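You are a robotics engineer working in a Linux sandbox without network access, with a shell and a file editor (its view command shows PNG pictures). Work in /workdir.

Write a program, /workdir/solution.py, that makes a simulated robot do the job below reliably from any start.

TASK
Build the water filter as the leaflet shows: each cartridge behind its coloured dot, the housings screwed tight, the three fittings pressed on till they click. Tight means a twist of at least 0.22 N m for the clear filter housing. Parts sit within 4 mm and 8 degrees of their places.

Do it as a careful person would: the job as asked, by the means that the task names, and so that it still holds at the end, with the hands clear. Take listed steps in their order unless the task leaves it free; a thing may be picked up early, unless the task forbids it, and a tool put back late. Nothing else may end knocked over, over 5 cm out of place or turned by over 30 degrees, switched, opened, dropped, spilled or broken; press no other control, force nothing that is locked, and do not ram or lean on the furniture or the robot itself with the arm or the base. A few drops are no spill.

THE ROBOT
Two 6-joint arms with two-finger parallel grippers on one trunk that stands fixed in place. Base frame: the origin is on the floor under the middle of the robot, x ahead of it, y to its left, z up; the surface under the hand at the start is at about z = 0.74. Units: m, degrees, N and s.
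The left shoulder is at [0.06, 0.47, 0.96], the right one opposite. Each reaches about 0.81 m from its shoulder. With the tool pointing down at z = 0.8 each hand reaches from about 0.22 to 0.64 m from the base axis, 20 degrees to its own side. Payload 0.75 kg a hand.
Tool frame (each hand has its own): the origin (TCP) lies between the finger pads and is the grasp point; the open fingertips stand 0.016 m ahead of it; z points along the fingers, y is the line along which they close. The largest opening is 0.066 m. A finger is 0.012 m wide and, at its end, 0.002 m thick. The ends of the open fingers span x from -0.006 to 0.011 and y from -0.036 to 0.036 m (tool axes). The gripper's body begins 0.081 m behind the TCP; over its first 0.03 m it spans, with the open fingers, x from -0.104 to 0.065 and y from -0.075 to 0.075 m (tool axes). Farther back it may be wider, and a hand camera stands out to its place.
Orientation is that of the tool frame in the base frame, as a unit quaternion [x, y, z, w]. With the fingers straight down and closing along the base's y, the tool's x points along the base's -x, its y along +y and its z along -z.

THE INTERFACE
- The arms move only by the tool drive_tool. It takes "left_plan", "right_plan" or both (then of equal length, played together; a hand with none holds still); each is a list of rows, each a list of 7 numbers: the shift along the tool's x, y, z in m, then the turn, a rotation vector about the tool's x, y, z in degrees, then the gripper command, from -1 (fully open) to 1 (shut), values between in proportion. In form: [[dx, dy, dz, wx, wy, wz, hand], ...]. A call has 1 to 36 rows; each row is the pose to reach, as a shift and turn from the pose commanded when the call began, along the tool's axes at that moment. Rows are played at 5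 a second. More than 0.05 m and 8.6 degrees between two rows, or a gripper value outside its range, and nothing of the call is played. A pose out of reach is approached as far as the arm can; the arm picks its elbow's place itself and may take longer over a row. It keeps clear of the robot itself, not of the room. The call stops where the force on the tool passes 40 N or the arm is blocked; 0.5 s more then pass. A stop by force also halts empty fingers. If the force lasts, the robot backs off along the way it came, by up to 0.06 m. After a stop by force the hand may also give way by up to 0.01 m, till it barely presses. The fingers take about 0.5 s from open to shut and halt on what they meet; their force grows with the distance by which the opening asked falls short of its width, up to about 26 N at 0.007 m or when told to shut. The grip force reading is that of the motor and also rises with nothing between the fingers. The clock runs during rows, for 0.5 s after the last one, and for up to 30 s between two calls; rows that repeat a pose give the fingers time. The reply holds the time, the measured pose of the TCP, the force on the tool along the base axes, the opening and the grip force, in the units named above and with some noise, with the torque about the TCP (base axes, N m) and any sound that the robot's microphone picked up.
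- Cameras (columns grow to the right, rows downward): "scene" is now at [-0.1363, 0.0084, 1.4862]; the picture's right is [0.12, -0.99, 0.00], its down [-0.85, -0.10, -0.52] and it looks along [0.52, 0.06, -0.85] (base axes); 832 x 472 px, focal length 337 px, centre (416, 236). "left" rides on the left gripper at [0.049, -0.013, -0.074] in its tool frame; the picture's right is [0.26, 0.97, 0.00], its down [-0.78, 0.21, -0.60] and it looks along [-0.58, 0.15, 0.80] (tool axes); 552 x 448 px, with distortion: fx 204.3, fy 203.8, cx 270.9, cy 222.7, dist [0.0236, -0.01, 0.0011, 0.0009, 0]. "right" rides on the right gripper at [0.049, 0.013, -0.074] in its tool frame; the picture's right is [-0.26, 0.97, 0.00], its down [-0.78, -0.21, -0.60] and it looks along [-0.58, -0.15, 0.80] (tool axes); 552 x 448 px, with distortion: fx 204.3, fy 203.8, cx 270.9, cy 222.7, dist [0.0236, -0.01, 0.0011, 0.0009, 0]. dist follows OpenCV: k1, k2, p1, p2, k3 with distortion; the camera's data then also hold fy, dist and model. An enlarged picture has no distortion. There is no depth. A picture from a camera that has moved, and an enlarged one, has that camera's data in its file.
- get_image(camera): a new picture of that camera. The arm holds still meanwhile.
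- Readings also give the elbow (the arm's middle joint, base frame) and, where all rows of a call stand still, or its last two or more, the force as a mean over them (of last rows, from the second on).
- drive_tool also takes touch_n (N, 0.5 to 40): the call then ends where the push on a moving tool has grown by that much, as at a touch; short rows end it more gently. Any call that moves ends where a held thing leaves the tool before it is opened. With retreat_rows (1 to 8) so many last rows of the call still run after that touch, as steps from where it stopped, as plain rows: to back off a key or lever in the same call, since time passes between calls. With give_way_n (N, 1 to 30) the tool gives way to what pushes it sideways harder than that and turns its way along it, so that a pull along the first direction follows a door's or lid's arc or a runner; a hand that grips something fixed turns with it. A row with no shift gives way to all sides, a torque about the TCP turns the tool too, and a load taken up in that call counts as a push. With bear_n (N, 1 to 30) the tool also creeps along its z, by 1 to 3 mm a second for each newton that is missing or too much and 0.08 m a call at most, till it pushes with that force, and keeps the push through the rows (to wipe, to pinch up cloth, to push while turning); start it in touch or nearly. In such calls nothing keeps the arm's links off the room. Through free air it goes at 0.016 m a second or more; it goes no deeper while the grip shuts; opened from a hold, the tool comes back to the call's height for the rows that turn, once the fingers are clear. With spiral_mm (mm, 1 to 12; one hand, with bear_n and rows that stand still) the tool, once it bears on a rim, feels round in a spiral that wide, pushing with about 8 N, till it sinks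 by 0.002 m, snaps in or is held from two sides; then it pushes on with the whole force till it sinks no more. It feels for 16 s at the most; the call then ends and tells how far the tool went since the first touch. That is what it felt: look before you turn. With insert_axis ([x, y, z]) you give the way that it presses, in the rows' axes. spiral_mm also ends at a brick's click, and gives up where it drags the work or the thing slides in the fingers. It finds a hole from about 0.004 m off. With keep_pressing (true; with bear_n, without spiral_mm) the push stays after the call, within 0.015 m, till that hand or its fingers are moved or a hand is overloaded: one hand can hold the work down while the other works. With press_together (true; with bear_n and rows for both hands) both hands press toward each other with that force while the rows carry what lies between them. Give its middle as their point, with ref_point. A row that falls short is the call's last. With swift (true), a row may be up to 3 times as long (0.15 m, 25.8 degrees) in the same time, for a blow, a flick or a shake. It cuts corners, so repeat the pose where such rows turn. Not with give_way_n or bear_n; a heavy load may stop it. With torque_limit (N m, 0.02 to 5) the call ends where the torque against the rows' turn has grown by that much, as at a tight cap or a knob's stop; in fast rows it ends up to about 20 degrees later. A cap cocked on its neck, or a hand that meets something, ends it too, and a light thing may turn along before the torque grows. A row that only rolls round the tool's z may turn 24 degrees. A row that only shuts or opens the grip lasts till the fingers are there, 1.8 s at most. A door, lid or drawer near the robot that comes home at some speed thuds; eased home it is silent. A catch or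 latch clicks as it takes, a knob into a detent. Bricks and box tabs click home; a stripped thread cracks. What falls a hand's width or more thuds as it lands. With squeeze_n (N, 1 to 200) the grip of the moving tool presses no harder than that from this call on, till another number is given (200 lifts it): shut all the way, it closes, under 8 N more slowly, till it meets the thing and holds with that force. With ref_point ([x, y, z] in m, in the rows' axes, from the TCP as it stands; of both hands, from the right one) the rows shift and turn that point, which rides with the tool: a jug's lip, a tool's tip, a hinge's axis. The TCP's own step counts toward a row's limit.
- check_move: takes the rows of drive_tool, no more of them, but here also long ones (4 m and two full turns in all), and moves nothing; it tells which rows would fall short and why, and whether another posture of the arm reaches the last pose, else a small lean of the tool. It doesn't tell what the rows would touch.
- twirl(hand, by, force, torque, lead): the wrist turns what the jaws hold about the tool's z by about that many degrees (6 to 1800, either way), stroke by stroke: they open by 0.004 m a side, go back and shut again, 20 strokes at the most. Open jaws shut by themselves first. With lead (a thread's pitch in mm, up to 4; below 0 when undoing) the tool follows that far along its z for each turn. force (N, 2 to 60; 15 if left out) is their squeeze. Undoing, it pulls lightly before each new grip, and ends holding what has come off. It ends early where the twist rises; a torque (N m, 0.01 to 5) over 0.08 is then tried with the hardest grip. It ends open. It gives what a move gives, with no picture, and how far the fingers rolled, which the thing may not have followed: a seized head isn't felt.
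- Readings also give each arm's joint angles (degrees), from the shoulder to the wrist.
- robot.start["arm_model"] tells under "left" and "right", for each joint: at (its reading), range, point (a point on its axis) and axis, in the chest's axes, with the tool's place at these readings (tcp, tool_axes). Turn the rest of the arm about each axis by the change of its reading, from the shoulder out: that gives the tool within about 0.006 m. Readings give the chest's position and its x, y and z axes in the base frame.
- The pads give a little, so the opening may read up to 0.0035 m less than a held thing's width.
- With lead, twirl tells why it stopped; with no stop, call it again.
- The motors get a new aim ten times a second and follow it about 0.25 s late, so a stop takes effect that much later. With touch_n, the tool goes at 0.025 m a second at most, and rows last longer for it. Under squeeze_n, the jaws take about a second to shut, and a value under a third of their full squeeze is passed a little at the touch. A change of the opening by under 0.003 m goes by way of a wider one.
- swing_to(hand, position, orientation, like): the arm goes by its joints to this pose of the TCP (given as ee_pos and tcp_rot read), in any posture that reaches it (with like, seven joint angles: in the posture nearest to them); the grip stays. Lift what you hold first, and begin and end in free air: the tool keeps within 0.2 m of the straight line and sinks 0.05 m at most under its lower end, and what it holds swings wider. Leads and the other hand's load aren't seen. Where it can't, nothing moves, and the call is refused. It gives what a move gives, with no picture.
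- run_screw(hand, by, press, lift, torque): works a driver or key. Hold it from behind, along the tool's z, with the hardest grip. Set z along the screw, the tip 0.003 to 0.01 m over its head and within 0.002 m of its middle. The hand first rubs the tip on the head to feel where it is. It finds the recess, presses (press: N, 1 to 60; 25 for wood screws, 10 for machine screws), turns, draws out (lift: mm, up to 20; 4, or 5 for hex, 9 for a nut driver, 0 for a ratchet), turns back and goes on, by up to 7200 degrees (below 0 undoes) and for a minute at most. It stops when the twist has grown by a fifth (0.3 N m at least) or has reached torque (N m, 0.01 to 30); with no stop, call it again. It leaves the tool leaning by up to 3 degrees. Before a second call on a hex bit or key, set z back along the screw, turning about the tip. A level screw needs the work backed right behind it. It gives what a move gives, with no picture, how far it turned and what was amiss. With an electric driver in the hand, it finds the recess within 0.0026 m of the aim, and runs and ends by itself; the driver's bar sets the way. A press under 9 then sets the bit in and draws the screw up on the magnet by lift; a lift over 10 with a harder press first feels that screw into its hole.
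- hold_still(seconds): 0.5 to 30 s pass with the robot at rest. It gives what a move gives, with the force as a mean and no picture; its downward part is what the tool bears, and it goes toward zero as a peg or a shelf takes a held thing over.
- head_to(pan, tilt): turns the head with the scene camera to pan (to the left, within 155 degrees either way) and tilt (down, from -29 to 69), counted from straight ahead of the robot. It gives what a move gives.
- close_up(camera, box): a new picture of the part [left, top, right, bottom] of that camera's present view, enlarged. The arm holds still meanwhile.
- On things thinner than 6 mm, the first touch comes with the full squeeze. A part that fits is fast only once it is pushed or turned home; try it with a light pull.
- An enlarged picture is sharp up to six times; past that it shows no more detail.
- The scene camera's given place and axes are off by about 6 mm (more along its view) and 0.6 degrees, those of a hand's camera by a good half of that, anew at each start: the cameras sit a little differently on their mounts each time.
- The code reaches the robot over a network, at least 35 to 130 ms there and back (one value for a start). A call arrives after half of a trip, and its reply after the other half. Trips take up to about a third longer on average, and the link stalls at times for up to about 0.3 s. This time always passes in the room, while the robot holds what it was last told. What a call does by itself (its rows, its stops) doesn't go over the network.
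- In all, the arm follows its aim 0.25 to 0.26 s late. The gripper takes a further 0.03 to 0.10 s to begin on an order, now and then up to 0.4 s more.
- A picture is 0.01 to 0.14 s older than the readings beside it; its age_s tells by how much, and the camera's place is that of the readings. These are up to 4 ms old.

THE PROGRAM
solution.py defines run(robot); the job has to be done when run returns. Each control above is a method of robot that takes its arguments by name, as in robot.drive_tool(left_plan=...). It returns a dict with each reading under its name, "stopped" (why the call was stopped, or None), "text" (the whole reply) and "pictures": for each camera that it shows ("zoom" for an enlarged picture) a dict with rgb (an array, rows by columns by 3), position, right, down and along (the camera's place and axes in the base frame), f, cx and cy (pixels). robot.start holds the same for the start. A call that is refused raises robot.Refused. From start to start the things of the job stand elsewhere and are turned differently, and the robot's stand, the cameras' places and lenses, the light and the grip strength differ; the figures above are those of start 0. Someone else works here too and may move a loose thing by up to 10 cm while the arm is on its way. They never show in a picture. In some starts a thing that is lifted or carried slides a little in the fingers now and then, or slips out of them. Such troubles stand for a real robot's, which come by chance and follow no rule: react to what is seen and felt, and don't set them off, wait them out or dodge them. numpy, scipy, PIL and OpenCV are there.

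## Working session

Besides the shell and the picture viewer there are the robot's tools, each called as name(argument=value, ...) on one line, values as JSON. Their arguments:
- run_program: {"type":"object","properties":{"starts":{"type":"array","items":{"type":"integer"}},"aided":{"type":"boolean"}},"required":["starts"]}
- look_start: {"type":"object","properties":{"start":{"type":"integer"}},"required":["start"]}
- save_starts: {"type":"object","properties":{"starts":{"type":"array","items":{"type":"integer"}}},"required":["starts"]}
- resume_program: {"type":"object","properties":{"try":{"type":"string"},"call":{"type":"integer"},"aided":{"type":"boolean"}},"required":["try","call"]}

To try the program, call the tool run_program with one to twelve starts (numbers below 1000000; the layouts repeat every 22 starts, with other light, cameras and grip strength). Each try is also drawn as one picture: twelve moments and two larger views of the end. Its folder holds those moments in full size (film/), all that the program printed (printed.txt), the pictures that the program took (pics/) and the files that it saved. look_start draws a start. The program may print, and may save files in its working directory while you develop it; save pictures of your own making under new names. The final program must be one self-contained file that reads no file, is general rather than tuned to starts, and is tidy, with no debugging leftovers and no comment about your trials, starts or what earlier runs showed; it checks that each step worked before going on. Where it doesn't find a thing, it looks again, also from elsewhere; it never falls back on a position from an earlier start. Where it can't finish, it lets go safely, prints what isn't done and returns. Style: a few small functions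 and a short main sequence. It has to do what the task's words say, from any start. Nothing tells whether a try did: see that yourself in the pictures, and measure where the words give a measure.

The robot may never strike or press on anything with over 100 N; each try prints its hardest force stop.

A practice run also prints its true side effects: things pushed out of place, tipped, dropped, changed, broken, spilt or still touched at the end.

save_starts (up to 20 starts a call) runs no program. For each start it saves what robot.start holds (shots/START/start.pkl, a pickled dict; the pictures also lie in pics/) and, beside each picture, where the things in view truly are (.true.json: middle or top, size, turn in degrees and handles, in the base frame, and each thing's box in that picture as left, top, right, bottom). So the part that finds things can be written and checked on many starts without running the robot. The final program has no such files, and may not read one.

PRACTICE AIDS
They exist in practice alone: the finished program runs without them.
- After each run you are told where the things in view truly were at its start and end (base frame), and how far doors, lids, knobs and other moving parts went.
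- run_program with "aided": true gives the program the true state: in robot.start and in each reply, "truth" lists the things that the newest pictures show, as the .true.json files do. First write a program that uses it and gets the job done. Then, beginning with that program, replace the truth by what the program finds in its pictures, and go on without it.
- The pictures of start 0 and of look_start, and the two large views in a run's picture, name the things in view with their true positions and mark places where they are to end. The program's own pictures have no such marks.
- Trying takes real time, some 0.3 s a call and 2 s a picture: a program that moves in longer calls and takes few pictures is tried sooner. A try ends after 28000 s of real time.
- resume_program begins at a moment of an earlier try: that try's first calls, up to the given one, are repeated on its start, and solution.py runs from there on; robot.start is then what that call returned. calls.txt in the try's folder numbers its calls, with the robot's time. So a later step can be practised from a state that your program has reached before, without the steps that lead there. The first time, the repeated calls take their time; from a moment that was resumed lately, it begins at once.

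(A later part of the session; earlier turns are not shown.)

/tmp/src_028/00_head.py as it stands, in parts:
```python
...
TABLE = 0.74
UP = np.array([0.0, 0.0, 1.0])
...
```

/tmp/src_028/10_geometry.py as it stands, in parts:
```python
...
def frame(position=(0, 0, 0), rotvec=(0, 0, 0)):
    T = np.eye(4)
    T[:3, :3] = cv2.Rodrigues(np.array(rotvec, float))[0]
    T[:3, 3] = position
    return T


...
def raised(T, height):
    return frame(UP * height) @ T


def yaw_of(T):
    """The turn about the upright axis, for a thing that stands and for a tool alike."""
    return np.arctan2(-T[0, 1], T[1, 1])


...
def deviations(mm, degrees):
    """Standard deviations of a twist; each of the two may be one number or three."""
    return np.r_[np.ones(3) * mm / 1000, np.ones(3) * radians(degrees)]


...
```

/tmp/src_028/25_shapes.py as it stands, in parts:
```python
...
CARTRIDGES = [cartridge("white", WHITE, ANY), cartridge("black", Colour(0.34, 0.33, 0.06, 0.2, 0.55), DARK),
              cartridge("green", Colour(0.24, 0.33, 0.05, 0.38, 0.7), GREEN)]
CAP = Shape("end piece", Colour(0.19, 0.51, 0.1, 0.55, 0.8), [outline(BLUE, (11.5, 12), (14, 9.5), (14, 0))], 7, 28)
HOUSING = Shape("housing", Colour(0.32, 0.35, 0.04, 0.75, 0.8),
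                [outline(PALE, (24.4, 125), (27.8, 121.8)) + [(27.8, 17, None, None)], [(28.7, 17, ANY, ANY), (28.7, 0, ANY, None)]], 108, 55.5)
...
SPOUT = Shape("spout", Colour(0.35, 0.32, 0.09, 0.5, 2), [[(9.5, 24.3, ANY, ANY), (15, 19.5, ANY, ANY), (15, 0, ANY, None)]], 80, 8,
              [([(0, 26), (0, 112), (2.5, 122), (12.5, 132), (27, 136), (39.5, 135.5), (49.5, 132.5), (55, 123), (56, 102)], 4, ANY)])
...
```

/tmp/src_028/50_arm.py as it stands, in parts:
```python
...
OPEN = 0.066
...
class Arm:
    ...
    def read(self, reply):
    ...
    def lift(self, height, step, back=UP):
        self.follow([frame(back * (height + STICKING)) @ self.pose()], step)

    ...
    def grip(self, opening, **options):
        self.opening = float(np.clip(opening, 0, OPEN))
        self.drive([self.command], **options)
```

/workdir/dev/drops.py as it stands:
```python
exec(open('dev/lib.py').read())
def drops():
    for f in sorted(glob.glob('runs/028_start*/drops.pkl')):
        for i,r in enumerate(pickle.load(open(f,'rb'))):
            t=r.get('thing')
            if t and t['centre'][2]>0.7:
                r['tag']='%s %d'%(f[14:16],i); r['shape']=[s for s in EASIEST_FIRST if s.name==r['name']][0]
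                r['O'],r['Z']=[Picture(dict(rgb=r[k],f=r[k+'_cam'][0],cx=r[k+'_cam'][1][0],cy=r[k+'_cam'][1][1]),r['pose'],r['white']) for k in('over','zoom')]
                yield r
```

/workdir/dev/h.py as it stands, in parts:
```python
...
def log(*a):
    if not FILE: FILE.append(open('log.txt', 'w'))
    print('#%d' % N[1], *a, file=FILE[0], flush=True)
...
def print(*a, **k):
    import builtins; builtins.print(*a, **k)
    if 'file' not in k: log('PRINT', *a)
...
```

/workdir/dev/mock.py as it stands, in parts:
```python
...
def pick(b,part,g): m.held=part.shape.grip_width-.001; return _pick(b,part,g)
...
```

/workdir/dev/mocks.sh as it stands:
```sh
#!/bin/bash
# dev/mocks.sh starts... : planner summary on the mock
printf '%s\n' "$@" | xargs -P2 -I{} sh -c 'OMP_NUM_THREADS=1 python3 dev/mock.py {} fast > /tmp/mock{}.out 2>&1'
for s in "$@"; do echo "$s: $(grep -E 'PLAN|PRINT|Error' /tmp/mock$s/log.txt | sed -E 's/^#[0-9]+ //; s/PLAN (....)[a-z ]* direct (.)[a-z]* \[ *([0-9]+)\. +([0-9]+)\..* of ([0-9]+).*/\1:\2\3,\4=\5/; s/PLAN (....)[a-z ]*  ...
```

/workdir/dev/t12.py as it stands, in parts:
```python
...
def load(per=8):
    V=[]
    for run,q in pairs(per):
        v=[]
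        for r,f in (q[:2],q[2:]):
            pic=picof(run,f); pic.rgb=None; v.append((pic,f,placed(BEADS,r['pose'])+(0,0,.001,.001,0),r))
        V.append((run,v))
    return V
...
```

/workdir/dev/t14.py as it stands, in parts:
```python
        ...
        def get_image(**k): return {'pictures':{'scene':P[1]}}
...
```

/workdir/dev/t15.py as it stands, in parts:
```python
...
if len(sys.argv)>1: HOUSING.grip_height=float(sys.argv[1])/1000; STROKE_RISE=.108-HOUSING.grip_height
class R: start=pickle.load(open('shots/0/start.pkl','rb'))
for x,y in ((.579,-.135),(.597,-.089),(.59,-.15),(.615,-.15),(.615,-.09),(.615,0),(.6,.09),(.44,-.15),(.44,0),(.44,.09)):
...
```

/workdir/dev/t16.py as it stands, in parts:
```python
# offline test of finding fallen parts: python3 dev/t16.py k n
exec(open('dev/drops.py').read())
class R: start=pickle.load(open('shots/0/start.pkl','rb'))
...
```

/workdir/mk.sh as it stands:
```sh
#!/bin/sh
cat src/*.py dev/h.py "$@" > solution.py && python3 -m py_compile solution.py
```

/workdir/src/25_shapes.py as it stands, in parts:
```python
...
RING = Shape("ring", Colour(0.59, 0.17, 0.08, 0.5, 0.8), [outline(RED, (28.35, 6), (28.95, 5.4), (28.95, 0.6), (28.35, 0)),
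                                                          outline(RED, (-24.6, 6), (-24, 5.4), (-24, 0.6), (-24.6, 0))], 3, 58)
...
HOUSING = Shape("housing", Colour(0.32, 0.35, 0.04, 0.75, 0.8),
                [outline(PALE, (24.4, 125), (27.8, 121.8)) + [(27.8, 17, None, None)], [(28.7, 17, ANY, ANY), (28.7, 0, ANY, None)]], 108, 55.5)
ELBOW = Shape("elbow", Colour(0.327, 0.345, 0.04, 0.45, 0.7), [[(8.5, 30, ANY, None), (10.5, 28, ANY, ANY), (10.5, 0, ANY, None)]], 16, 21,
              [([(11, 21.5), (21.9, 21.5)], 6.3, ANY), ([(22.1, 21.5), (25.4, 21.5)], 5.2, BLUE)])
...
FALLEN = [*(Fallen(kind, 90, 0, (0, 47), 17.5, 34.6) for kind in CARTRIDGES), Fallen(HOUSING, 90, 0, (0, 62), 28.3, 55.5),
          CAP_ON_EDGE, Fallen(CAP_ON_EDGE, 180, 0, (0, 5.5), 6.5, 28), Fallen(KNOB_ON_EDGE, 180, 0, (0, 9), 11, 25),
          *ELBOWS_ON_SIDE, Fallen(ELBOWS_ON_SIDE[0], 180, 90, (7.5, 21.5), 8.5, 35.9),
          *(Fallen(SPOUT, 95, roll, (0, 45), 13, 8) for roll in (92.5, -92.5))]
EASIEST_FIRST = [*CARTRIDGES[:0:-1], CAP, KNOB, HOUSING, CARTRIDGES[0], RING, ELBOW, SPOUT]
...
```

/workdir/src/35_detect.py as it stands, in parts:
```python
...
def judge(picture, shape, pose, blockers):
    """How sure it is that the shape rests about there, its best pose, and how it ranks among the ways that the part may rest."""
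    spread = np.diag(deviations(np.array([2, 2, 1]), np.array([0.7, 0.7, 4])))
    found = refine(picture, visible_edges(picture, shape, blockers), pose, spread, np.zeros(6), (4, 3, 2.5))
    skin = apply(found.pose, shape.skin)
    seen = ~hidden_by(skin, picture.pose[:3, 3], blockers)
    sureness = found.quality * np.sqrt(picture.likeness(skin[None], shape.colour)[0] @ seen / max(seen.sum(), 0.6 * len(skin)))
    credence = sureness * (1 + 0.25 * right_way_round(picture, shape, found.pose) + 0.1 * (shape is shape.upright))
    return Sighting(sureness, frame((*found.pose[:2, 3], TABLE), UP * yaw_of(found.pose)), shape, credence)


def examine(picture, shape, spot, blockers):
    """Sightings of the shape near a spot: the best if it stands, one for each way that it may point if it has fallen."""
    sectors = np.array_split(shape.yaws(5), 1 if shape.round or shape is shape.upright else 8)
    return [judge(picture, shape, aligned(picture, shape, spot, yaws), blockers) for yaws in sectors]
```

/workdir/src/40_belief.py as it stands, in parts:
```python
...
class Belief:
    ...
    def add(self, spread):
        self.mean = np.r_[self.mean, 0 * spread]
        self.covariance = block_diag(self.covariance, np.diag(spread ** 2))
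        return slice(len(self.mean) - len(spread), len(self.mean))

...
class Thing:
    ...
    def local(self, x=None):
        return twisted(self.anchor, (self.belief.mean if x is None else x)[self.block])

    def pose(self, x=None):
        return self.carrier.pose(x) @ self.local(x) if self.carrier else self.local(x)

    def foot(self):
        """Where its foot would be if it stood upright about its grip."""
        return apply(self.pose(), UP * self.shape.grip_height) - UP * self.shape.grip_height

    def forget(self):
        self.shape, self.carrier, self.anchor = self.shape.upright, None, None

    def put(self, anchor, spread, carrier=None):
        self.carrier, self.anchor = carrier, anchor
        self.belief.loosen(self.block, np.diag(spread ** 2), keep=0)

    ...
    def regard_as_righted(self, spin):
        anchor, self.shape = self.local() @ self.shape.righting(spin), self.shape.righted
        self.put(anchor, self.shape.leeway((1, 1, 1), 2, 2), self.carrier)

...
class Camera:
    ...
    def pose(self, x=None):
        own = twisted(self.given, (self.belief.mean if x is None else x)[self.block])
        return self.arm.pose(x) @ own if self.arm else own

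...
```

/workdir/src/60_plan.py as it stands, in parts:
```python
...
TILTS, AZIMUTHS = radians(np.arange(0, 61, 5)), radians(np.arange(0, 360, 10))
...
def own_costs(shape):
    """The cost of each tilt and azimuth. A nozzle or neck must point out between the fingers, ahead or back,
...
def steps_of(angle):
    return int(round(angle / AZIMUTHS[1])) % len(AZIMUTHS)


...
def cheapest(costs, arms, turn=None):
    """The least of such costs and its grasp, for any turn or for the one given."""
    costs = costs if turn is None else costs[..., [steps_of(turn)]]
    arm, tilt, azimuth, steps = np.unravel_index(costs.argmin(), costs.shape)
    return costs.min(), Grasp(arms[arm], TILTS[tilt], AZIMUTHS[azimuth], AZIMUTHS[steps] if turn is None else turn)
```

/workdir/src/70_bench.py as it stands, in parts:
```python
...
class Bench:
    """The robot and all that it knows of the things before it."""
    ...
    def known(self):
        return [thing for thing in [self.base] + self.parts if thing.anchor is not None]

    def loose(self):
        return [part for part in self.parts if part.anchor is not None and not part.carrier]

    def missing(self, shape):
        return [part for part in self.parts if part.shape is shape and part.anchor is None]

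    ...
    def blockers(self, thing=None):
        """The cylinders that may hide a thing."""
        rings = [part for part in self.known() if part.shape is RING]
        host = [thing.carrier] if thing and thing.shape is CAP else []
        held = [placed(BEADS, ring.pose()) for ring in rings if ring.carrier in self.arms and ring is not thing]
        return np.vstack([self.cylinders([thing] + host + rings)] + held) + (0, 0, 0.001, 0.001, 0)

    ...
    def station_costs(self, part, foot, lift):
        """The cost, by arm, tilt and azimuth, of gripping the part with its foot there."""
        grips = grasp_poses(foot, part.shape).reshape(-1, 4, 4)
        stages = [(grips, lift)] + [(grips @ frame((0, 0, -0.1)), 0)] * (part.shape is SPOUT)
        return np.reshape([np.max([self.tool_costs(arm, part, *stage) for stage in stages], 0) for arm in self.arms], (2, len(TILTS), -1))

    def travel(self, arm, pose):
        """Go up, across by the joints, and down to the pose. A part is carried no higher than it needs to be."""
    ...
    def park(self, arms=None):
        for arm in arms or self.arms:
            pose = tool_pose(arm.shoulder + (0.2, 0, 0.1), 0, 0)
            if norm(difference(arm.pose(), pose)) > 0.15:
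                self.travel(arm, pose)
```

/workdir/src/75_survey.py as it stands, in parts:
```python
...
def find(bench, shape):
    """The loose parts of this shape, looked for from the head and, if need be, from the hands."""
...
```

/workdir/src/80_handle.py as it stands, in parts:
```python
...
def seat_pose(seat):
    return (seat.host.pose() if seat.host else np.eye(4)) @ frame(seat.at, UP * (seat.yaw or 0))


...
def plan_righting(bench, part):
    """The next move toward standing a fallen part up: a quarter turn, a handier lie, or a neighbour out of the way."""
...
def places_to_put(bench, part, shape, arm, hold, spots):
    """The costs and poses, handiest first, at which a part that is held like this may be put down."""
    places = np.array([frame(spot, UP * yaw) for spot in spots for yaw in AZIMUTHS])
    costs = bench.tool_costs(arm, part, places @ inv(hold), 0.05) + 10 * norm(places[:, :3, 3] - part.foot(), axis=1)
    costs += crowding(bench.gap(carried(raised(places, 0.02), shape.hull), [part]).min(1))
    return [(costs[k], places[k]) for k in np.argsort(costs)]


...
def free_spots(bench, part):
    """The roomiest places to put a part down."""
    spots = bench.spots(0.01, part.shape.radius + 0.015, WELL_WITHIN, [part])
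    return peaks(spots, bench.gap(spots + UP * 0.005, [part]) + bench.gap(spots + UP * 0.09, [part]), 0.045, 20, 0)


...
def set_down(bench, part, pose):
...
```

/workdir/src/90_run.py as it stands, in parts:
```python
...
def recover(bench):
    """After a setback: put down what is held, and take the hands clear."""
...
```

```bash
cd /workdir; sed -i 's/ANY, None)\]\], 108, 55.5)/ANY, None)]], 94, 55.5)/' src/25_shapes.py; grep -c "94, 55.5" src/25_shapes.py; cat > dev/t17.py <<'E'
# offline test of the righting planner: python3 dev/t17.py k n
exec(open('dev/drops.py').read())
class R: start=pickle.load(open('shots/0/start.pkl','rb'))
todo=[r for r in drops() if r['thing']['tilt']>20]
for r in todo[int(sys.argv[1])::int(sys.argv[2])]:
    t=r['thing']; sh=r['shape']
    b=Bench(R); b.base.put(r['base'],deviations(1,1)); b.origin=r['origin']; t0=time.time()
    for u in r['truth']:
        for s in EASIEST_FIRST:
            if s.name in u['name'] and u['tilt']<5 and u['centre'][2]>.7 and u['centre'][0]>0 and b.missing(s) and u['centre']!=t['centre'] and (s is not RING or sh is RING):
                yaw=radians(u['yaw']+{ELBOW:180}.get(s,0)); off={'elbow':.0077,'spout':.0225}.get(s.name,0)
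                b.missing(s)[0].put(frame((u['centre'][0]-off*np.cos(yaw),u['centre'][1]-off*np.sin(yaw),TABLE),UP*yaw),deviations(1,1))
    S=[s for v in FALLEN if v.upright is sh for s in examine(r['Z'],v,np.array([*t['centre'][:2],TABLE]),b.blockers())]; s=max(S,key=attrgetter('credence'))
    p=b.missing(sh)[0]; p.shape=s.shape; p.put(s.pose,deviations(1,1)); out=[]
    for turn in (0,np.pi/2,np.pi):
      keep=[(q,q.shape,q.anchor) for q in b.loose()]; p.anchor=p.anchor@frame(rotvec=UP*turn); out.append('| yaw %.0f:'%np.degrees(yaw_of(p.anchor)))
      for k in range(5):
        if p.shape is sh: break
        try: c,g,q,goal=plan_righting(b,p)
        except Setback as e: out.append('NONE'); break
        out.append('%s%s%.0f=%.0f'%('R:' if goal.shape is not q.shape else 'lay:' if q is p else q.shape.name[:5]+':',g.arm.side[0],np.degrees(g.tilt),c)); q.shape=goal.shape; q.put(seat_pose(goal),deviations(1,1))
      for q,a,T in keep: q.shape,q.anchor=a,T
    print(r['tag'],sh.name[:5],(s.pose[:2,3]*1000).round(),*out,'%.0fs'%(time.time()-t0),flush=True)
E
export OMP_NUM_THREADS=1; (timeout 560 python3 dev/t17.py 0 2  > /tmp/o0 2>&1 &  timeout 560 python3 dev/t17.py 1 2 > /tmp/o1 2>&1; wait); sort -k3,3 -s /tmp/o0 /tmp/o1 | cut -c1-190
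```

```text
1
51 7 black [342. 101.] | yaw 66: R:l35=4 | yaw 156: lay:l0=10 R:l-35=2 | yaw -114: R:l55=7 5s
44 2 elbow [344. 235.] | yaw -140: lay:l0=12 R:l45=3 | yaw -50: R:l55=5 | yaw 40: R:l45=3 9s
56 2 elbow [367. -93.] | yaw -103: R:l45=7 | yaw -13: housi:r0=7 end p:l25=10 R:r45=3 | yaw 77: lay:l30=18 R:l45=3 24s
45 1 elbow [334.  71.] | yaw -21: R:l-35=9 R:l-35=4 | yaw 69: R:l-35=10 R:l-35=4 | yaw 159: lay:l0=11 R:l-35=8 R:r55=5 9s
51 2 elbow [ 404. -282.] | yaw 168: lay:r30=26 R:l45=8 | yaw -102: housi:r45=9 lay:r0=16 R:r-35=5 | yaw -12: lay:r30=20 R:l45=4 20s
62 2 elbow [348.  44.] | yaw -136: R:l-45=8 lay:l10=12 R:l45=3 | yaw -46: R:l55=7 lay:l10=12 R:l45=3 | yaw 44: R:r55=8 lay:l0=14 R:l45=3 20s
56 3 end p [312.  85.] | yaw -12: R:l-35=10 | yaw 78: R:l-35=5 | yaw 168: R:l-35=8 2s
56 6 end p [277. -86.] | yaw -0: lay:r0=13 R:r-35=5 lay:r15=11 R:l55=4 | yaw 90: lay:r5=14 R:l-35=5 lay:l0=10 R:r-45=6 | yaw 180: lay:l10=13 R:l45=5 lay:l0=10 R:l55=5 19s
45 8 green [402. 248.] | yaw -26: lay:l0=9 R:l45=1 | yaw 64: R:l45=2 | yaw 154: R:l-35=3 5s
56 9 green [517. 268.] | yaw -5: R:l55=3 | yaw 85: R:l35=4 | yaw 175: lay:l0=9 R:r45=2 5s
62 9 green [520. 269.] | yaw -1: R:l55=3 | yaw 89: R:l35=3 | yaw 179: lay:l0=10 R:l45=1 7s
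44 8 housi [ 407. -272.] | yaw 12: R:r45=5 | yaw 102: R:r45=4 | yaw -168: R:r-35=5 2s
46 9 housi [ 425. -196.] | yaw 54: housi:r25=5 R:r45=3 | yaw 144: R:r45=2 | yaw -126: housi:r25=5 lay:r0=9 R:r45=1 13s
48 8 housi [ 411. -252.] | yaw 8: R:r45=3 | yaw 98: R:r45=2 | yaw -172: R:r-35=4 2s
51 8 housi [ 505. -333.] | yaw 175: lay:r0=12 R:r45=1 | yaw -95: lay:r10=12 R:r45=1 | yaw -5: R:r45=5 7s
56 8 housi [ 454. -334.] | yaw 22: lay:r0=11 R:l45=1 | yaw 112: R:r45=3 | yaw -158: lay:r0=10 R:l45=2 10s
56 10 housi [ 413. -194.] | yaw 25: housi:r10=3 R:r55=6 | yaw 115: R:r45=3 | yaw -155: housi:r10=3 lay:r0=11 R:r45=1 18s
62 8 housi [ 648. -250.] | yaw -158: housi:r35=5 lay:r25=12 R:r45=2 | yaw -68: housi:r35=5 NONE | yaw 22: housi:r35=5 R:r35=4 25s
62 10 housi [ 649. -250.] | yaw -158: lay:r30=12 R:l-45=1 | yaw -68: NONE | yaw 22: R:r35=3 8s
46 7 housi [ 485. -233.] | yaw 12: lay:r15=14 R:l-45=1 | yaw 102: R:r45=2 | yaw -168: lay:r15=14 R:l45=1 7s
51 10 housi [ 505. -333.] | yaw 175: lay:r0=10 R:r45=2 | yaw -95: R:r35=4 | yaw -5: R:r45=5 4s
46 1 knob [ 305. -309.] | yaw -0: lay:r0=16 R:r45=9 R:r45=9 | yaw 90: R:r-35=8 R:r-35=6 | yaw 180: lay:r0=13 R:r-35=6 R:r-35=6 8s
45 3 spout [ 643. -242.] | yaw 54: housi:r0=5 NONE | yaw 144: housi:r0=5 NONE | yaw -126: housi:r0=5 NONE 16s
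55 4 spout [ 352. -446.] | yaw -60: housi:r0=7 NONE | yaw 30: housi:r0=5 NONE | yaw 120: housi:r0=6 NONE 12s
62 4 spout [ 495. -296.] | yaw 135: lay:r35=15 R:r45=2 | yaw -135: lay:r25=16 R:l45=2 | yaw -45: R:r-35=5 13s
46 4 white [508. 290.] | yaw -50: lay:l20=14 R:l45=1 | yaw 40: lay:l20=12 R:l45=1 | yaw 130: lay:l20=14 R:l45=1 12s
51 5 white [369. 206.] | yaw -5: black:r45=10 R:l45=3 | yaw 85: black:r45=10 R:l-45=3 | yaw 175: black:r45=10 lay:l15=12 R:l45=2 23s
56 5 white [457. 221.] | yaw -38: lay:l0=13 R:l45=1 | yaw 52: R:l45=3 | yaw 142: lay:l0=13 R:r45=3 10s
44 5 white [451. 243.] | yaw 4: lay:l20=15 R:l45=2 | yaw 94: R:l35=4 | yaw -176: lay:l25=15 R:l45=2 8s
45 4 white [413. 198.] | yaw -28: black:l0=9 R:l45=3 | yaw 62: R:l45=2 | yaw 152: black:l0=9 lay:l10=11 R:l45=2 14s
48 5 white [403. 321.] | yaw -16: black:l0=10 R:l55=4 | yaw 74: R:l-45=3 | yaw 164: black:l0=10 lay:l5=12 R:l45=2 17s
55 5 white [430. 124.] | yaw -9: black:r45=8 R:l35=8 | yaw 81: R:r-35=10 | yaw 171: black:r45=8 lay:l25=17 R:r35=3 16s
62 5 white [512. 289.] | yaw 95: black:l0=4 lay:l30=14 R:l45=1 | yaw -175: black:l0=4 lay:l15=11 R:l35=4 | yaw -85: R:l55=7 19s
```

```bash
cd /workdir; cat > dev/e13.py <<'E'

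CAP_CALLS = 520
def build(b):
    key = int(round(b.base.pose()[0, 3] * 1e4)); rnd = np.random.default_rng(key)
    for sh in EASIEST_FIRST:
        try: find(b, sh)
        except Setback as e: print(e)
        if not any(b.missing(s) for s in EASIEST_FIRST): break
    order = [CARTRIDGES[rnd.integers(3)], HOUSING, ELBOW, CAP, SPOUT]
    for sh in [order[k] for k in rnd.permutation(5)]:
        try:
            p = [p for p in b.loose() if p.shape is sh][0]
            c = b.station_costs(p, p.foot(), 0.05) + np.roll(own_costs(sh), steps_of(yaw_of(p.pose())), 1) + abs(TILTS - radians(50))[:, None] * 30
            cost, g = cheapest(c[..., None], b.arms)
            if not np.isfinite(cost): continue
            v = [v for v in FALLEN if v.upright is sh][0]
            pick(b, p, g); spin = g.azimuth - yaw_of(p.pose()) + np.pi
            lie = frame(UP * (0.03 if sh in (SPOUT, ELBOW) else v.grip_height), (0, -np.pi / 2, 0)) @ frame(-UP * min(sh.grip_height, 0.06))
            hold = p.local() @ frame(rotvec=UP * spin) @ inv(lie)
            L = [a for a in places_to_put(b, p, v, g.arm, hold, free_spots(b, p)) if a[0] < 16]
            if not L: log('no place'); recover(b); continue
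            place = L[rnd.integers(len(L))][1]
            b.travel(g.arm, raised(place, 0.025 if sh is CAP else 0.012) @ inv(hold)); g.arm.grip(OPEN); g.arm.lift(0.08, 0.01)
            b.upset.add(sh); p.forget(); recover(b)
            def truth(tag):
                if 'truth' in LAST: log(tag, sh.name, [(t['centre'], t['yaw'], t['tilt']) for t in b.robot.get_image(camera='scene')['truth'] if sh.name in t['name']])
            truth('PRINT LAID')
            for attempt in range(6):
                try:
                    F = [q for q in find(b, sh) if q.shape is not sh]
                    if not F: break
                    _, grasp, q, goal = plan_righting(b, F[0]); pick(b, q, grasp)
                    if goal.shape is not q.shape: q.regard_as_righted(grasp.turn)
                    set_down(b, q, seat_pose(goal)); b.park(); truth('PRINT MOVED')
                except Setback as e: print('setback:', e); recover(b); truth('PRINT AFTER')
                if sum(q.shape.upright is sh for q in b.known()) == 0 and attempt: break
        except (Setback, IndexError) as e:
            print('setback', e); recover(b)
E
./mk.sh dev/none.py && dev/mocks.sh 0 9; ./mk.sh dev/e13.py; python3 dev/mock.py 0 fast 2>&1 | tail; grep -E "PLAN|PRINT|place" /tmp/mock0/log.txt | head -20
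```

```text
0: ring:l15,300=4 ring:l0,320=4 ring:l40,60=8 blac:l15,70=2 whit:l20,40=2 gree:l50,270=6 end :l20,20=5 end :l5,330=3 end :l30,260=7 hous:l25,300=2 hous:l60,320=12 hous:r35,320=3 PLAN elbow RELAY  [512.5 336.1 740. ] yaw 84 left [  0. 320. 120.] [375.8 157.5 740. ] pick cost 0.2 of 12.8 elbo:l55,260=8 knob:r35,140=5 spou:l40,310=5 PRINT The water filter is built. 
9: ring:r30,120=6 ring:l30,40=7 PLAN ring RELAY  [357.9  73.7 740. ] yaw 97 left [  5. 310.   0.] [361. 233. 740.] pick cost 1.9 of 14.2 ring:r25,60=6 blac:l45,50=5 whit:l30,20=3 PLAN green cartridge RELAY  [358.8  23.7 740. ] yaw 135 left [  5. 340. 320.] [589. 247. 740.] pick cost 0.7 of 7.3 gree:r20,60=2 end :r30,120=6 end :l30,40=6 end :r25,50=5 hous:r35,80=5 PLAN housing RELAY  [359.3  -6.3 740. ] yaw 119 right [ 0. 30. 30.] [ 465. -236.  740.] pick cost 0.2 of 8.8 hous:l35,0=3 hous:r25,30=2 PLAN elbow RELAY  [359.3  -6.3 740. ] yaw -176 right [  0.  80. 280.] [ 407.8 -297.3  740. ] pick cost 0.6 of 14.1 elbo:l40,10=8 knob:r35,280=4 spou:r45,350=5 PRINT The water filter is built. 
setback: no elbow is to be seen
setback: no elbow is to be seen
setback: no green cartridge is to be seen
setback: no green cartridge is to be seen
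setback: no spout is to be seen
setback: no spout is to be seen
The water filter is built.
#84 PRINT setback: no elbow is to be seen
#114 PRINT setback: no elbow is to be seen
#181 PRINT setback: no green cartridge is to be seen
#211 PRINT setback: no green cartridge is to be seen
#259 PRINT setback: no spout is to be seen
#289 PRINT setback: no spout is to be seen
#337 PRINT The water filter is built.
```

run_program(starts=[66,67,68,70,73,75,77,84], aided=true)

```text
start 66: the program ran to its end; ended at 843 s after 464 calls; force stops 3, the hardest at 46 N; side effects: none; picture: runs/029_start66/film.png
truly, at the start (base frame, m): water filter base middle [0.507, 0.076, 0.767], turned -89.0 degrees; orange sealing ring middle [0.347, 0.318, 0.743], turned 85.0 degrees; white cartridge middle [0.546, 0.245, 0.79], turned 0.0 degrees; blue end piece middle [0.315, 0.142, 0.746], turned 149.0 degrees; orange sealing ring middle [0.302, 0.236, 0.743], turned 93.0 degrees; black cartridge middle [0.42, 0.304, 0.79], turned 93.0 degrees; blue end piece middle [0.285, -0.016, 0.746], turned 125.0 degrees; orange sealing ring middle [0.311, 0.068, 0.743], turned 18.0 degrees; green cartridge middle [0.539, 0.34, 0.79], turned 69.0 degrees; blue end piece middle [0.388, 0.069, 0.746], turned 65.0 degrees; clear filter housing middle [0.529, -0.134, 0.802], turned -172.0 degrees; clear filter housing middle [0.504, -0.244, 0.802], turned 126.0 degrees; clear filter housing middle [0.369, -0.066, 0.802], turned 66.0 degrees; grey inlet elbow middle [0.382, 0.153, 0.755], turned 144.0 degrees; red flow knob middle [0.386, -0.185, 0.75], turned -17.0 degrees; swan neck spout middle [0.3, -0.173, 0.81], turned -85.0 degrees
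truly, at the end (base frame, m): water filter base middle [0.507, 0.076, 0.767], turned -89.0 degrees; orange sealing ring middle [0.347, 0.318, 0.743], turned 85.0 degrees; white cartridge middle [0.275, -0.152, 0.757], turned -144.0 degrees; blue end piece middle [0.322, -0.024, 0.746], turned 40.0 degrees; orange sealing ring middle [0.302, 0.236, 0.743], turned 93.0 degrees; black cartridge middle [0.42, 0.304, 0.79], turned 93.0 degrees; blue end piece middle [0.317, 0.085, 0.746], turned -48.0 degrees; orange sealing ring middle [0.396, 0.215, 0.743], turned 20.0 degrees; green cartridge middle [0.539, 0.34, 0.79], turned 69.0 degrees; blue end piece middle [0.317, -0.248, 0.746], turned -125.0 degrees; clear filter housing middle [0.529, -0.134, 0.802], turned -172.0 degrees; clear filter housing middle [0.506, -0.243, 0.802], turned 113.0 degrees; clear filter housing middle [0.547, 0.254, 0.802], turned 90.0 degrees; grey inlet elbow middle [0.421, 0.017, 0.749], turned 1.0 degrees; red flow knob middle [0.386, -0.185, 0.75], turned -17.0 degrees; swan neck spout middle [0.306, -0.151, 0.75], turned -180.0 degrees
setback: no way is found to carry the fallen spout
setback: no way is found to carry the fallen spout
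setback: no way is found to carry the fallen spout
setback: no way is found to carry the fallen spout
setback: no way is found to carry the fallen spout
setback list index out of range
setback: the housing has slipped
setback: the hand met something on its way down
setback: the hand met something on its way down
setback: the hand met something on its way down
setback: no way is found to carry the fallen elbow
The water filter is built.

start 67: the program ran to its end; ended at 593 s after 355 calls; force stops 0; side effects: none; picture: runs/029_start67/film.png
truly, at the start (base frame, m): water filter base middle [0.495, -0.04, 0.767], turned -90.0 degrees; orange sealing ring middle [0.3, 0.228, 0.743], turned -122.0 degrees; white cartridge middle [0.512, 0.126, 0.79], turned 95.0 degrees; blue end piece middle [0.382, 0.079, 0.746], turned 171.0 degrees; orange sealing ring middle [0.305, 0.093, 0.743], turned -53.0 degrees; black cartridge middle [0.417, 0.241, 0.79], turned 88.0 degrees; blue end piece middle [0.405, 0.162, 0.746], turned 133.0 degrees; orange sealing ring middle [0.291, 0.001, 0.743], turned 80.0 degrees; green cartridge middle [0.493, 0.208, 0.79], turned 87.0 degrees; blue end piece middle [0.361, -0.162, 0.746], turned 53.0 degrees; clear filter housing middle [0.523, -0.258, 0.802], turned 82.0 degrees; clear filter housing middle [0.324, -0.273, 0.802], turned 65.0 degrees; clear filter housing middle [0.426, -0.252, 0.802], turned 127.0 degrees; grey inlet elbow middle [0.37, 0.017, 0.755], turned 147.0 degrees; red flow knob middle [0.334, -0.1, 0.75], turned 0.0 degrees; swan neck spout middle [0.648, -0.321, 0.81], turned 129.0 degrees
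truly, at the end (base frame, m): water filter base middle [0.495, -0.04, 0.767], turned -90.0 degrees; orange sealing ring middle [0.3, 0.228, 0.743], turned -122.0 degrees; white cartridge middle [0.501, -0.358, 0.79], turned 134.0 degrees; blue end piece middle [0.382, 0.079, 0.746], turned 171.0 degrees; orange sealing ring middle [0.305, 0.093, 0.743], turned -53.0 degrees; black cartridge middle [0.417, 0.241, 0.79], turned 88.0 degrees; blue end piece middle [0.345, 0.178, 0.746], turned 165.0 degrees; orange sealing ring middle [0.291, 0.001, 0.743], turned 80.0 degrees; green cartridge middle [0.494, 0.208, 0.79], turned 87.0 degrees; blue end piece middle [0.361, -0.162, 0.746], turned 53.0 degrees; clear filter housing middle [0.523, -0.258, 0.802], turned 82.0 degrees; clear filter housing middle [0.324, -0.273, 0.802], turned 65.0 degrees; clear filter housing middle [0.389, -0.359, 0.802], turned -13.0 degrees; grey inlet elbow middle [0.41, -0.081, 0.755], turned -99.0 degrees; red flow knob middle [0.334, -0.1, 0.75], turned 0.0 degrees; swan neck spout middle [0.38, -0.066, 0.75], turned 22.0 degrees
setback: the hand does not get where it should
setback: the hand does not get where it should
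setback: no way is found to carry the fallen spout
setback: no way is found to carry the fallen spout
setback: no way is found to carry the fallen spout
setback: no way is found to carry the fallen spout
setback: no way is found to carry the fallen spout
setback the green cartridge is not in the fingers
The water filter is built.

start 68: the program ran to its end; ended at 1034 s after 521 calls; force stops 0; side effects: none; picture: runs/029_start68/film.png
truly, at the start (base frame, m): water filter base middle [0.529, 0.025, 0.767], turned -90.0 degrees; orange sealing ring middle [0.36, 0.265, 0.743], turned 160.0 degrees; white cartridge middle [0.584, 0.216, 0.79], turned 91.0 degrees; blue end piece middle [0.515, 0.196, 0.746], turned -126.0 degrees; orange sealing ring middle [0.402, 0.176, 0.743], turned 107.0 degrees; black cartridge middle [0.457, 0.292, 0.79], turned 85.0 degrees; blue end piece middle [0.566, 0.29, 0.746], turned -56.0 degrees; orange sealing ring middle [0.37, 0.093, 0.743], turned 87.0 degrees; green cartridge middle [0.687, 0.275, 0.79], turned 69.0 degrees; blue end piece middle [0.43, -0.008, 0.746], turned -79.0 degrees; clear filter housing middle [0.524, -0.165, 0.802], turned 93.0 degrees; clear filter housing middle [0.612, -0.305, 0.802], turned 5.0 degrees; clear filter housing middle [0.382, -0.181, 0.802], turned 85.0 degrees; grey inlet elbow middle [0.36, -0.11, 0.755], turned -75.0 degrees; red flow knob middle [0.335, -0.255, 0.75], turned 149.0 degrees; swan neck spout middle [0.35, -0.004, 0.81], turned 119.0 degrees
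truly, at the end (base frame, m): water filter base middle [0.529, 0.025, 0.767], turned -90.0 degrees; orange sealing ring middle [0.36, 0.265, 0.743], turned 160.0 degrees; white cartridge middle [0.418, 0.047, 0.79], turned -69.0 degrees; blue end piece middle [0.515, 0.196, 0.746], turned -126.0 degrees; orange sealing ring middle [0.402, 0.176, 0.743], turned 107.0 degrees; black cartridge middle [0.457, 0.292, 0.79], turned 85.0 degrees; blue end piece middle [0.332, 0.198, 0.746], turned 67.0 degrees; orange sealing ring middle [0.37, 0.093, 0.743], turned 87.0 degrees; green cartridge middle [0.687, 0.275, 0.79], turned 69.0 degrees; blue end piece middle [0.413, -0.032, 0.746], turned -90.0 degrees; clear filter housing middle [0.468, -0.294, 0.802], turned 85.0 degrees; clear filter housing middle [0.612, -0.305, 0.802], turned 5.0 degrees; clear filter housing middle [0.572, 0.29, 0.802], turned 66.0 degrees; grey inlet elbow middle [0.334, -0.012, 0.755], turned -103.0 degrees; red flow knob middle [0.335, -0.255, 0.75], turned 149.0 degrees; swan neck spout middle [0.428, -0.151, 0.81], turned -128.0 degrees
setback: the hand does not get where it should
setback: the hand does not get where it should
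setback: the hand does not get where it should
setback: the hand does not get where it should

start 70: the program ran to its end; ended at 506 s after 278 calls; force stops 0; side effects: none; picture: runs/029_start70/film.png
truly, at the start (base frame, m): water filter base middle [0.507, 0.042, 0.767], turned -89.0 degrees; orange sealing ring middle [0.339, 0.329, 0.743], turned 107.0 degrees; white cartridge middle [0.486, 0.277, 0.79], turned 114.0 degrees; blue end piece middle [0.389, 0.241, 0.746], turned -164.0 degrees; orange sealing ring middle [0.298, 0.226, 0.743], turned 108.0 degrees; black cartridge middle [0.433, 0.347, 0.79], turned 86.0 degrees; blue end piece middle [0.281, -0.039, 0.746], turned -143.0 degrees; orange sealing ring middle [0.325, 0.107, 0.743], turned 70.0 degrees; green cartridge middle [0.518, 0.339, 0.79], turned -122.0 degrees; blue end piece middle [0.355, -0.229, 0.746], turned -141.0 degrees; clear filter housing middle [0.532, -0.132, 0.802], turned 82.0 degrees; clear filter housing middle [0.507, -0.24, 0.802], turned 121.0 degrees; clear filter housing middle [0.367, -0.121, 0.802], turned 72.0 degrees; grey inlet elbow middle [0.351, 0.028, 0.755], turned -131.0 degrees; red flow knob middle [0.397, 0.141, 0.75], turned 81.0 degrees; swan neck spout middle [0.293, -0.145, 0.81], turned -92.0 degrees
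truly, at the end (base frame, m): water filter base middle [0.507, 0.042, 0.767], turned -89.0 degrees; orange sealing ring middle [0.339, 0.329, 0.743], turned 107.0 degrees; white cartridge middle [0.438, 0.248, 0.79], turned 90.0 degrees; blue end piece middle [0.389, 0.241, 0.746], turned -164.0 degrees; orange sealing ring middle [0.298, 0.226, 0.743], turned 108.0 degrees; black cartridge middle [0.433, 0.347, 0.79], turned 86.0 degrees; blue end piece middle [0.428, 0.052, 0.746], turned 150.0 degrees; orange sealing ring middle [0.325, 0.106, 0.743], turned 70.0 degrees; green cartridge middle [0.518, 0.339, 0.79], turned -122.0 degrees; blue end piece middle [0.355, -0.229, 0.746], turned -141.0 degrees; clear filter housing middle [0.388, -0.275, 0.802], turned -137.0 degrees; clear filter housing middle [0.507, -0.24, 0.802], turned 121.0 degrees; clear filter housing middle [0.367, -0.121, 0.802], turned 72.0 degrees; grey inlet elbow middle [0.367, 0.022, 0.755], turned -110.0 degrees; red flow knob middle [0.397, 0.141, 0.75], turned 81.0 degrees; swan neck spout middle [0.365, 0.167, 0.752], turned -85.0 degrees
setback: no way is found to carry the fallen spout
setback: no way is found to carry the fallen spout
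setback: no way is found to carry the fallen spout
setback: no way is found to carry the fallen spout
setback: no way is found to carry the fallen spout
setback: no way is found to carry the fallen spout
The water filter is built.

start 73: the program ran to its end; ended at 631 s after 404 calls; force stops 0; side effects: none; picture: runs/029_start73/film.png
truly, at the start (base frame, m): water filter base middle [0.448, -0.006, 0.767], turned -89.0 degrees; orange sealing ring middle [0.359, 0.241, 0.743], turned -2.0 degrees; white cartridge middle [0.443, 0.187, 0.79], turned -123.0 degrees; blue end piece middle [0.234, -0.005, 0.746], turned -7.0 degrees; orange sealing ring middle [0.267, 0.266, 0.743], turned 5.0 degrees; black cartridge middle [0.374, 0.171, 0.79], turned 74.0 degrees; blue end piece middle [0.251, 0.047, 0.746], turned 82.0 degrees; orange sealing ring middle [0.247, 0.126, 0.743], turned 80.0 degrees; green cartridge middle [0.434, 0.28, 0.79], turned 124.0 degrees; blue end piece middle [0.342, -0.019, 0.746], turned 84.0 degrees; clear filter housing middle [0.476, -0.197, 0.802], turned 89.0 degrees; clear filter housing middle [0.45, -0.297, 0.802], turned 78.0 degrees; clear filter housing middle [0.308, -0.089, 0.802], turned 106.0 degrees; grey inlet elbow middle [0.381, -0.292, 0.755], turned -151.0 degrees; red flow knob middle [0.313, -0.283, 0.75], turned -115.0 degrees; swan neck spout middle [0.26, -0.223, 0.81], turned -95.0 degrees
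truly, at the end (base frame, m): water filter base middle [0.448, -0.006, 0.767], turned -89.0 degrees; orange sealing ring middle [0.359, 0.241, 0.743], turned -2.0 degrees; white cartridge middle [0.443, 0.187, 0.79], turned -123.0 degrees; blue end piece middle [0.234, -0.005, 0.746], turned -7.0 degrees; orange sealing ring middle [0.267, 0.266, 0.743], turned 5.0 degrees; black cartridge middle [0.374, 0.171, 0.79], turned 74.0 degrees; blue end piece middle [0.251, 0.047, 0.746], turned 82.0 degrees; orange sealing ring middle [0.247, 0.126, 0.743], turned 80.0 degrees; green cartridge middle [0.311, -0.026, 0.757], turned -9.0 degrees; blue end piece middle [0.351, -0.02, 0.746], turned 85.0 degrees; clear filter housing middle [0.476, -0.197, 0.802], turned 89.0 degrees; clear filter housing middle [0.457, -0.276, 0.802], turned 76.0 degrees; clear filter housing middle [0.398, -0.327, 0.802], turned 76.0 degrees; grey inlet elbow middle [0.325, 0.052, 0.749], turned 119.0 degrees; red flow knob middle [0.313, -0.283, 0.75], turned -115.0 degrees; swan neck spout middle [0.258, -0.302, 0.81], turned -117.0 degrees
setback: the hand does not get where it should
setback: the hand does not get where it should
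setback: the hand does not get where it should
setback: the hand does not get where it should
setback: the hand does not get where it should
setback: the green cartridge has slipped
setback the hand does not get where it should
The water filter is built.

start 75: the program ran to its end; ended at 1874 s after 521 calls; force stops 0; side effects: none; picture: runs/029_start75/film.png
truly, at the start (base frame, m): water filter base middle [0.55, -0.043, 0.767], turned -89.0 degrees; orange sealing ring middle [0.361, 0.233, 0.743], turned 97.0 degrees; white cartridge middle [0.532, 0.149, 0.79], turned -63.0 degrees; blue end piece middle [0.528, 0.229, 0.746], turned 135.0 degrees; orange sealing ring middle [0.377, 0.13, 0.743], turned 101.0 degrees; black cartridge middle [0.445, 0.224, 0.79], turned 124.0 degrees; blue end piece middle [0.437, 0.052, 0.746], turned 122.0 degrees; orange sealing ring middle [0.35, 0.019, 0.743], turned -3.0 degrees; green cartridge middle [0.589, 0.247, 0.79], turned 175.0 degrees; blue end piece middle [0.416, -0.04, 0.746], turned 172.0 degrees; clear filter housing middle [0.571, -0.229, 0.802], turned 99.0 degrees; clear filter housing middle [0.562, -0.328, 0.802], turned 110.0 degrees; clear filter housing middle [0.465, -0.236, 0.802], turned 89.0 degrees; grey inlet elbow middle [0.407, -0.305, 0.755], turned 84.0 degrees; red flow knob middle [0.464, -0.346, 0.75], turned 86.0 degrees; swan neck spout middle [0.357, -0.14, 0.81], turned -55.0 degrees
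truly, at the end (base frame, m): water filter base middle [0.55, -0.043, 0.767], turned -89.0 degrees; orange sealing ring middle [0.361, 0.233, 0.743], turned 97.0 degrees; white cartridge middle [0.418, 0.026, 0.79], turned -90.0 degrees; blue end piece middle [0.528, 0.229, 0.746], turned 135.0 degrees; orange sealing ring middle [0.377, 0.13, 0.743], turned 101.0 degrees; black cartridge middle [0.445, 0.224, 0.79], turned 124.0 degrees; blue end piece middle [0.441, 0.051, 0.746], turned 122.0 degrees; orange sealing ring middle [0.35, 0.019, 0.743], turned -3.0 degrees; green cartridge middle [0.589, 0.247, 0.79], turned 175.0 degrees; blue end piece middle [0.416, -0.039, 0.746], turned 172.0 degrees; clear filter housing middle [0.571, -0.229, 0.802], turned 99.0 degrees; clear filter housing middle [0.562, -0.328, 0.802], turned 110.0 degrees; clear filter housing middle [0.358, -0.231, 0.802], turned -176.0 degrees; grey inlet elbow middle [0.39, -0.049, 0.754], turned -18.0 degrees; red flow knob middle [0.464, -0.346, 0.75], turned 86.0 degrees; swan neck spout middle [0.385, -0.346, 0.75], turned 172.0 degrees
setback: no elbow is to be seen
setback: the fallen elbow is not where it was

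start 77: the program ran to its end; ended at 845 s after 428 calls; force stops 0; side effects: none; picture: runs/029_start77/film.png
truly, at the start (base frame, m): water filter base middle [0.489, -0.089, 0.767], turned -89.0 degrees; orange sealing ring middle [0.323, 0.177, 0.743], turned -71.0 degrees; white cartridge middle [0.514, 0.089, 0.79], turned 94.0 degrees; blue end piece middle [0.418, 0.1, 0.746], turned 67.0 degrees; orange sealing ring middle [0.26, 0.018, 0.743], turned 95.0 degrees; black cartridge middle [0.398, 0.16, 0.79], turned -177.0 degrees; blue end piece middle [0.332, 0.087, 0.746], turned 179.0 degrees; orange sealing ring middle [0.358, 0.016, 0.743], turned 127.0 degrees; green cartridge middle [0.467, 0.18, 0.79], turned 57.0 degrees; blue end piece middle [0.281, -0.233, 0.746], turned -21.0 degrees; clear filter housing middle [0.52, -0.28, 0.802], turned 89.0 degrees; clear filter housing middle [0.345, -0.361, 0.802], turned 60.0 degrees; clear filter housing middle [0.351, -0.235, 0.802], turned 67.0 degrees; grey inlet elbow middle [0.278, -0.061, 0.755], turned 55.0 degrees; red flow knob middle [0.307, -0.157, 0.75], turned 157.0 degrees; swan neck spout middle [0.44, -0.364, 0.81], turned 104.0 degrees
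truly, at the end (base frame, m): water filter base middle [0.489, -0.089, 0.767], turned -89.0 degrees; orange sealing ring middle [0.323, 0.177, 0.743], turned -71.0 degrees; white cartridge middle [0.516, 0.088, 0.79], turned 94.0 degrees; blue end piece middle [0.397, 0.126, 0.746], turned 79.0 degrees; orange sealing ring middle [0.26, 0.018, 0.743], turned 95.0 degrees; black cartridge middle [0.361, -0.082, 0.79], turned 116.0 degrees; blue end piece middle [0.169, 0.039, 0.052], turned 159.0 degrees; orange sealing ring middle [0.358, 0.016, 0.743], turned 127.0 degrees; green cartridge middle [0.466, 0.182, 0.79], turned 56.0 degrees; blue end piece middle [0.281, -0.233, 0.746], turned -21.0 degrees; clear filter housing middle [0.52, -0.28, 0.802], turned 89.0 degrees; clear filter housing middle [0.307, -0.416, 0.802], turned 50.0 degrees; clear filter housing middle [0.351, -0.235, 0.802], turned 67.0 degrees; grey inlet elbow middle [0.347, 0.13, 0.755], turned -80.0 degrees; red flow knob middle [0.307, -0.157, 0.75], turned 157.0 degrees; swan neck spout middle [0.569, -0.385, 0.81], turned -9.0 degrees
setback: the fallen spout has slipped
setback: the hand does not get where it should
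setback: the hand does not get where it should
setback the end piece is not where it was
The water filter is built.

start 84: the program ran to its end; ended at 616 s after 342 calls; force stops 0; side effects: none; picture: runs/029_start84/film.png
truly, at the start (base frame, m): water filter base middle [0.538, 0.028, 0.767], turned -91.0 degrees; orange sealing ring middle [0.359, 0.285, 0.743], turned 175.0 degrees; white cartridge middle [0.547, 0.205, 0.79], turned 61.0 degrees; blue end piece middle [0.721, 0.279, 0.746], turned -161.0 degrees; orange sealing ring middle [0.455, 0.203, 0.743], turned 92.0 degrees; black cartridge middle [0.453, 0.279, 0.79], turned 55.0 degrees; blue end piece middle [0.391, 0.008, 0.746], turned 61.0 degrees; orange sealing ring middle [0.358, 0.095, 0.743], turned 79.0 degrees; green cartridge middle [0.573, 0.267, 0.79], turned 82.0 degrees; blue end piece middle [0.427, -0.158, 0.746], turned 30.0 degrees; clear filter housing middle [0.569, -0.173, 0.802], turned 77.0 degrees; clear filter housing middle [0.572, -0.295, 0.802], turned 83.0 degrees; clear filter housing middle [0.412, -0.065, 0.802], turned 117.0 degrees; grey inlet elbow middle [0.335, 0.004, 0.755], turned -26.0 degrees; red flow knob middle [0.398, -0.233, 0.75], turned -155.0 degrees; swan neck spout middle [0.479, -0.234, 0.81], turned -33.0 degrees
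truly, at the end (base frame, m): water filter base middle [0.538, 0.028, 0.767], turned -91.0 degrees; orange sealing ring middle [0.359, 0.285, 0.743], turned 175.0 degrees; white cartridge middle [0.337, -0.095, 0.79], turned 1.0 degrees; blue end piece middle [0.721, 0.279, 0.746], turned -161.0 degrees; orange sealing ring middle [0.456, 0.202, 0.743], turned 93.0 degrees; black cartridge middle [0.453, 0.279, 0.79], turned 55.0 degrees; blue end piece middle [0.52, 0.264, 0.746], turned 57.0 degrees; orange sealing ring middle [0.358, 0.095, 0.743], turned 79.0 degrees; green cartridge middle [0.391, 0.204, 0.79], turned -131.0 degrees; blue end piece middle [0.427, -0.158, 0.746], turned 30.0 degrees; clear filter housing middle [0.332, -0.282, 0.802], turned 158.0 degrees; clear filter housing middle [0.513, -0.239, 0.802], turned -138.0 degrees; clear filter housing middle [0.413, -0.065, 0.802], turned 116.0 degrees; grey inlet elbow middle [0.327, 0.029, 0.755], turned -32.0 degrees; red flow knob middle [0.398, -0.233, 0.75], turned -155.0 degrees; swan neck spout middle [0.318, -0.054, 0.727], turned -4.0 degrees
setback: no way is found to carry the fallen spout
setback: no way is found to carry the fallen spout
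setback: no way is found to carry the fallen spout
setback: no way is found to carry the fallen spout
The water filter is built.
```

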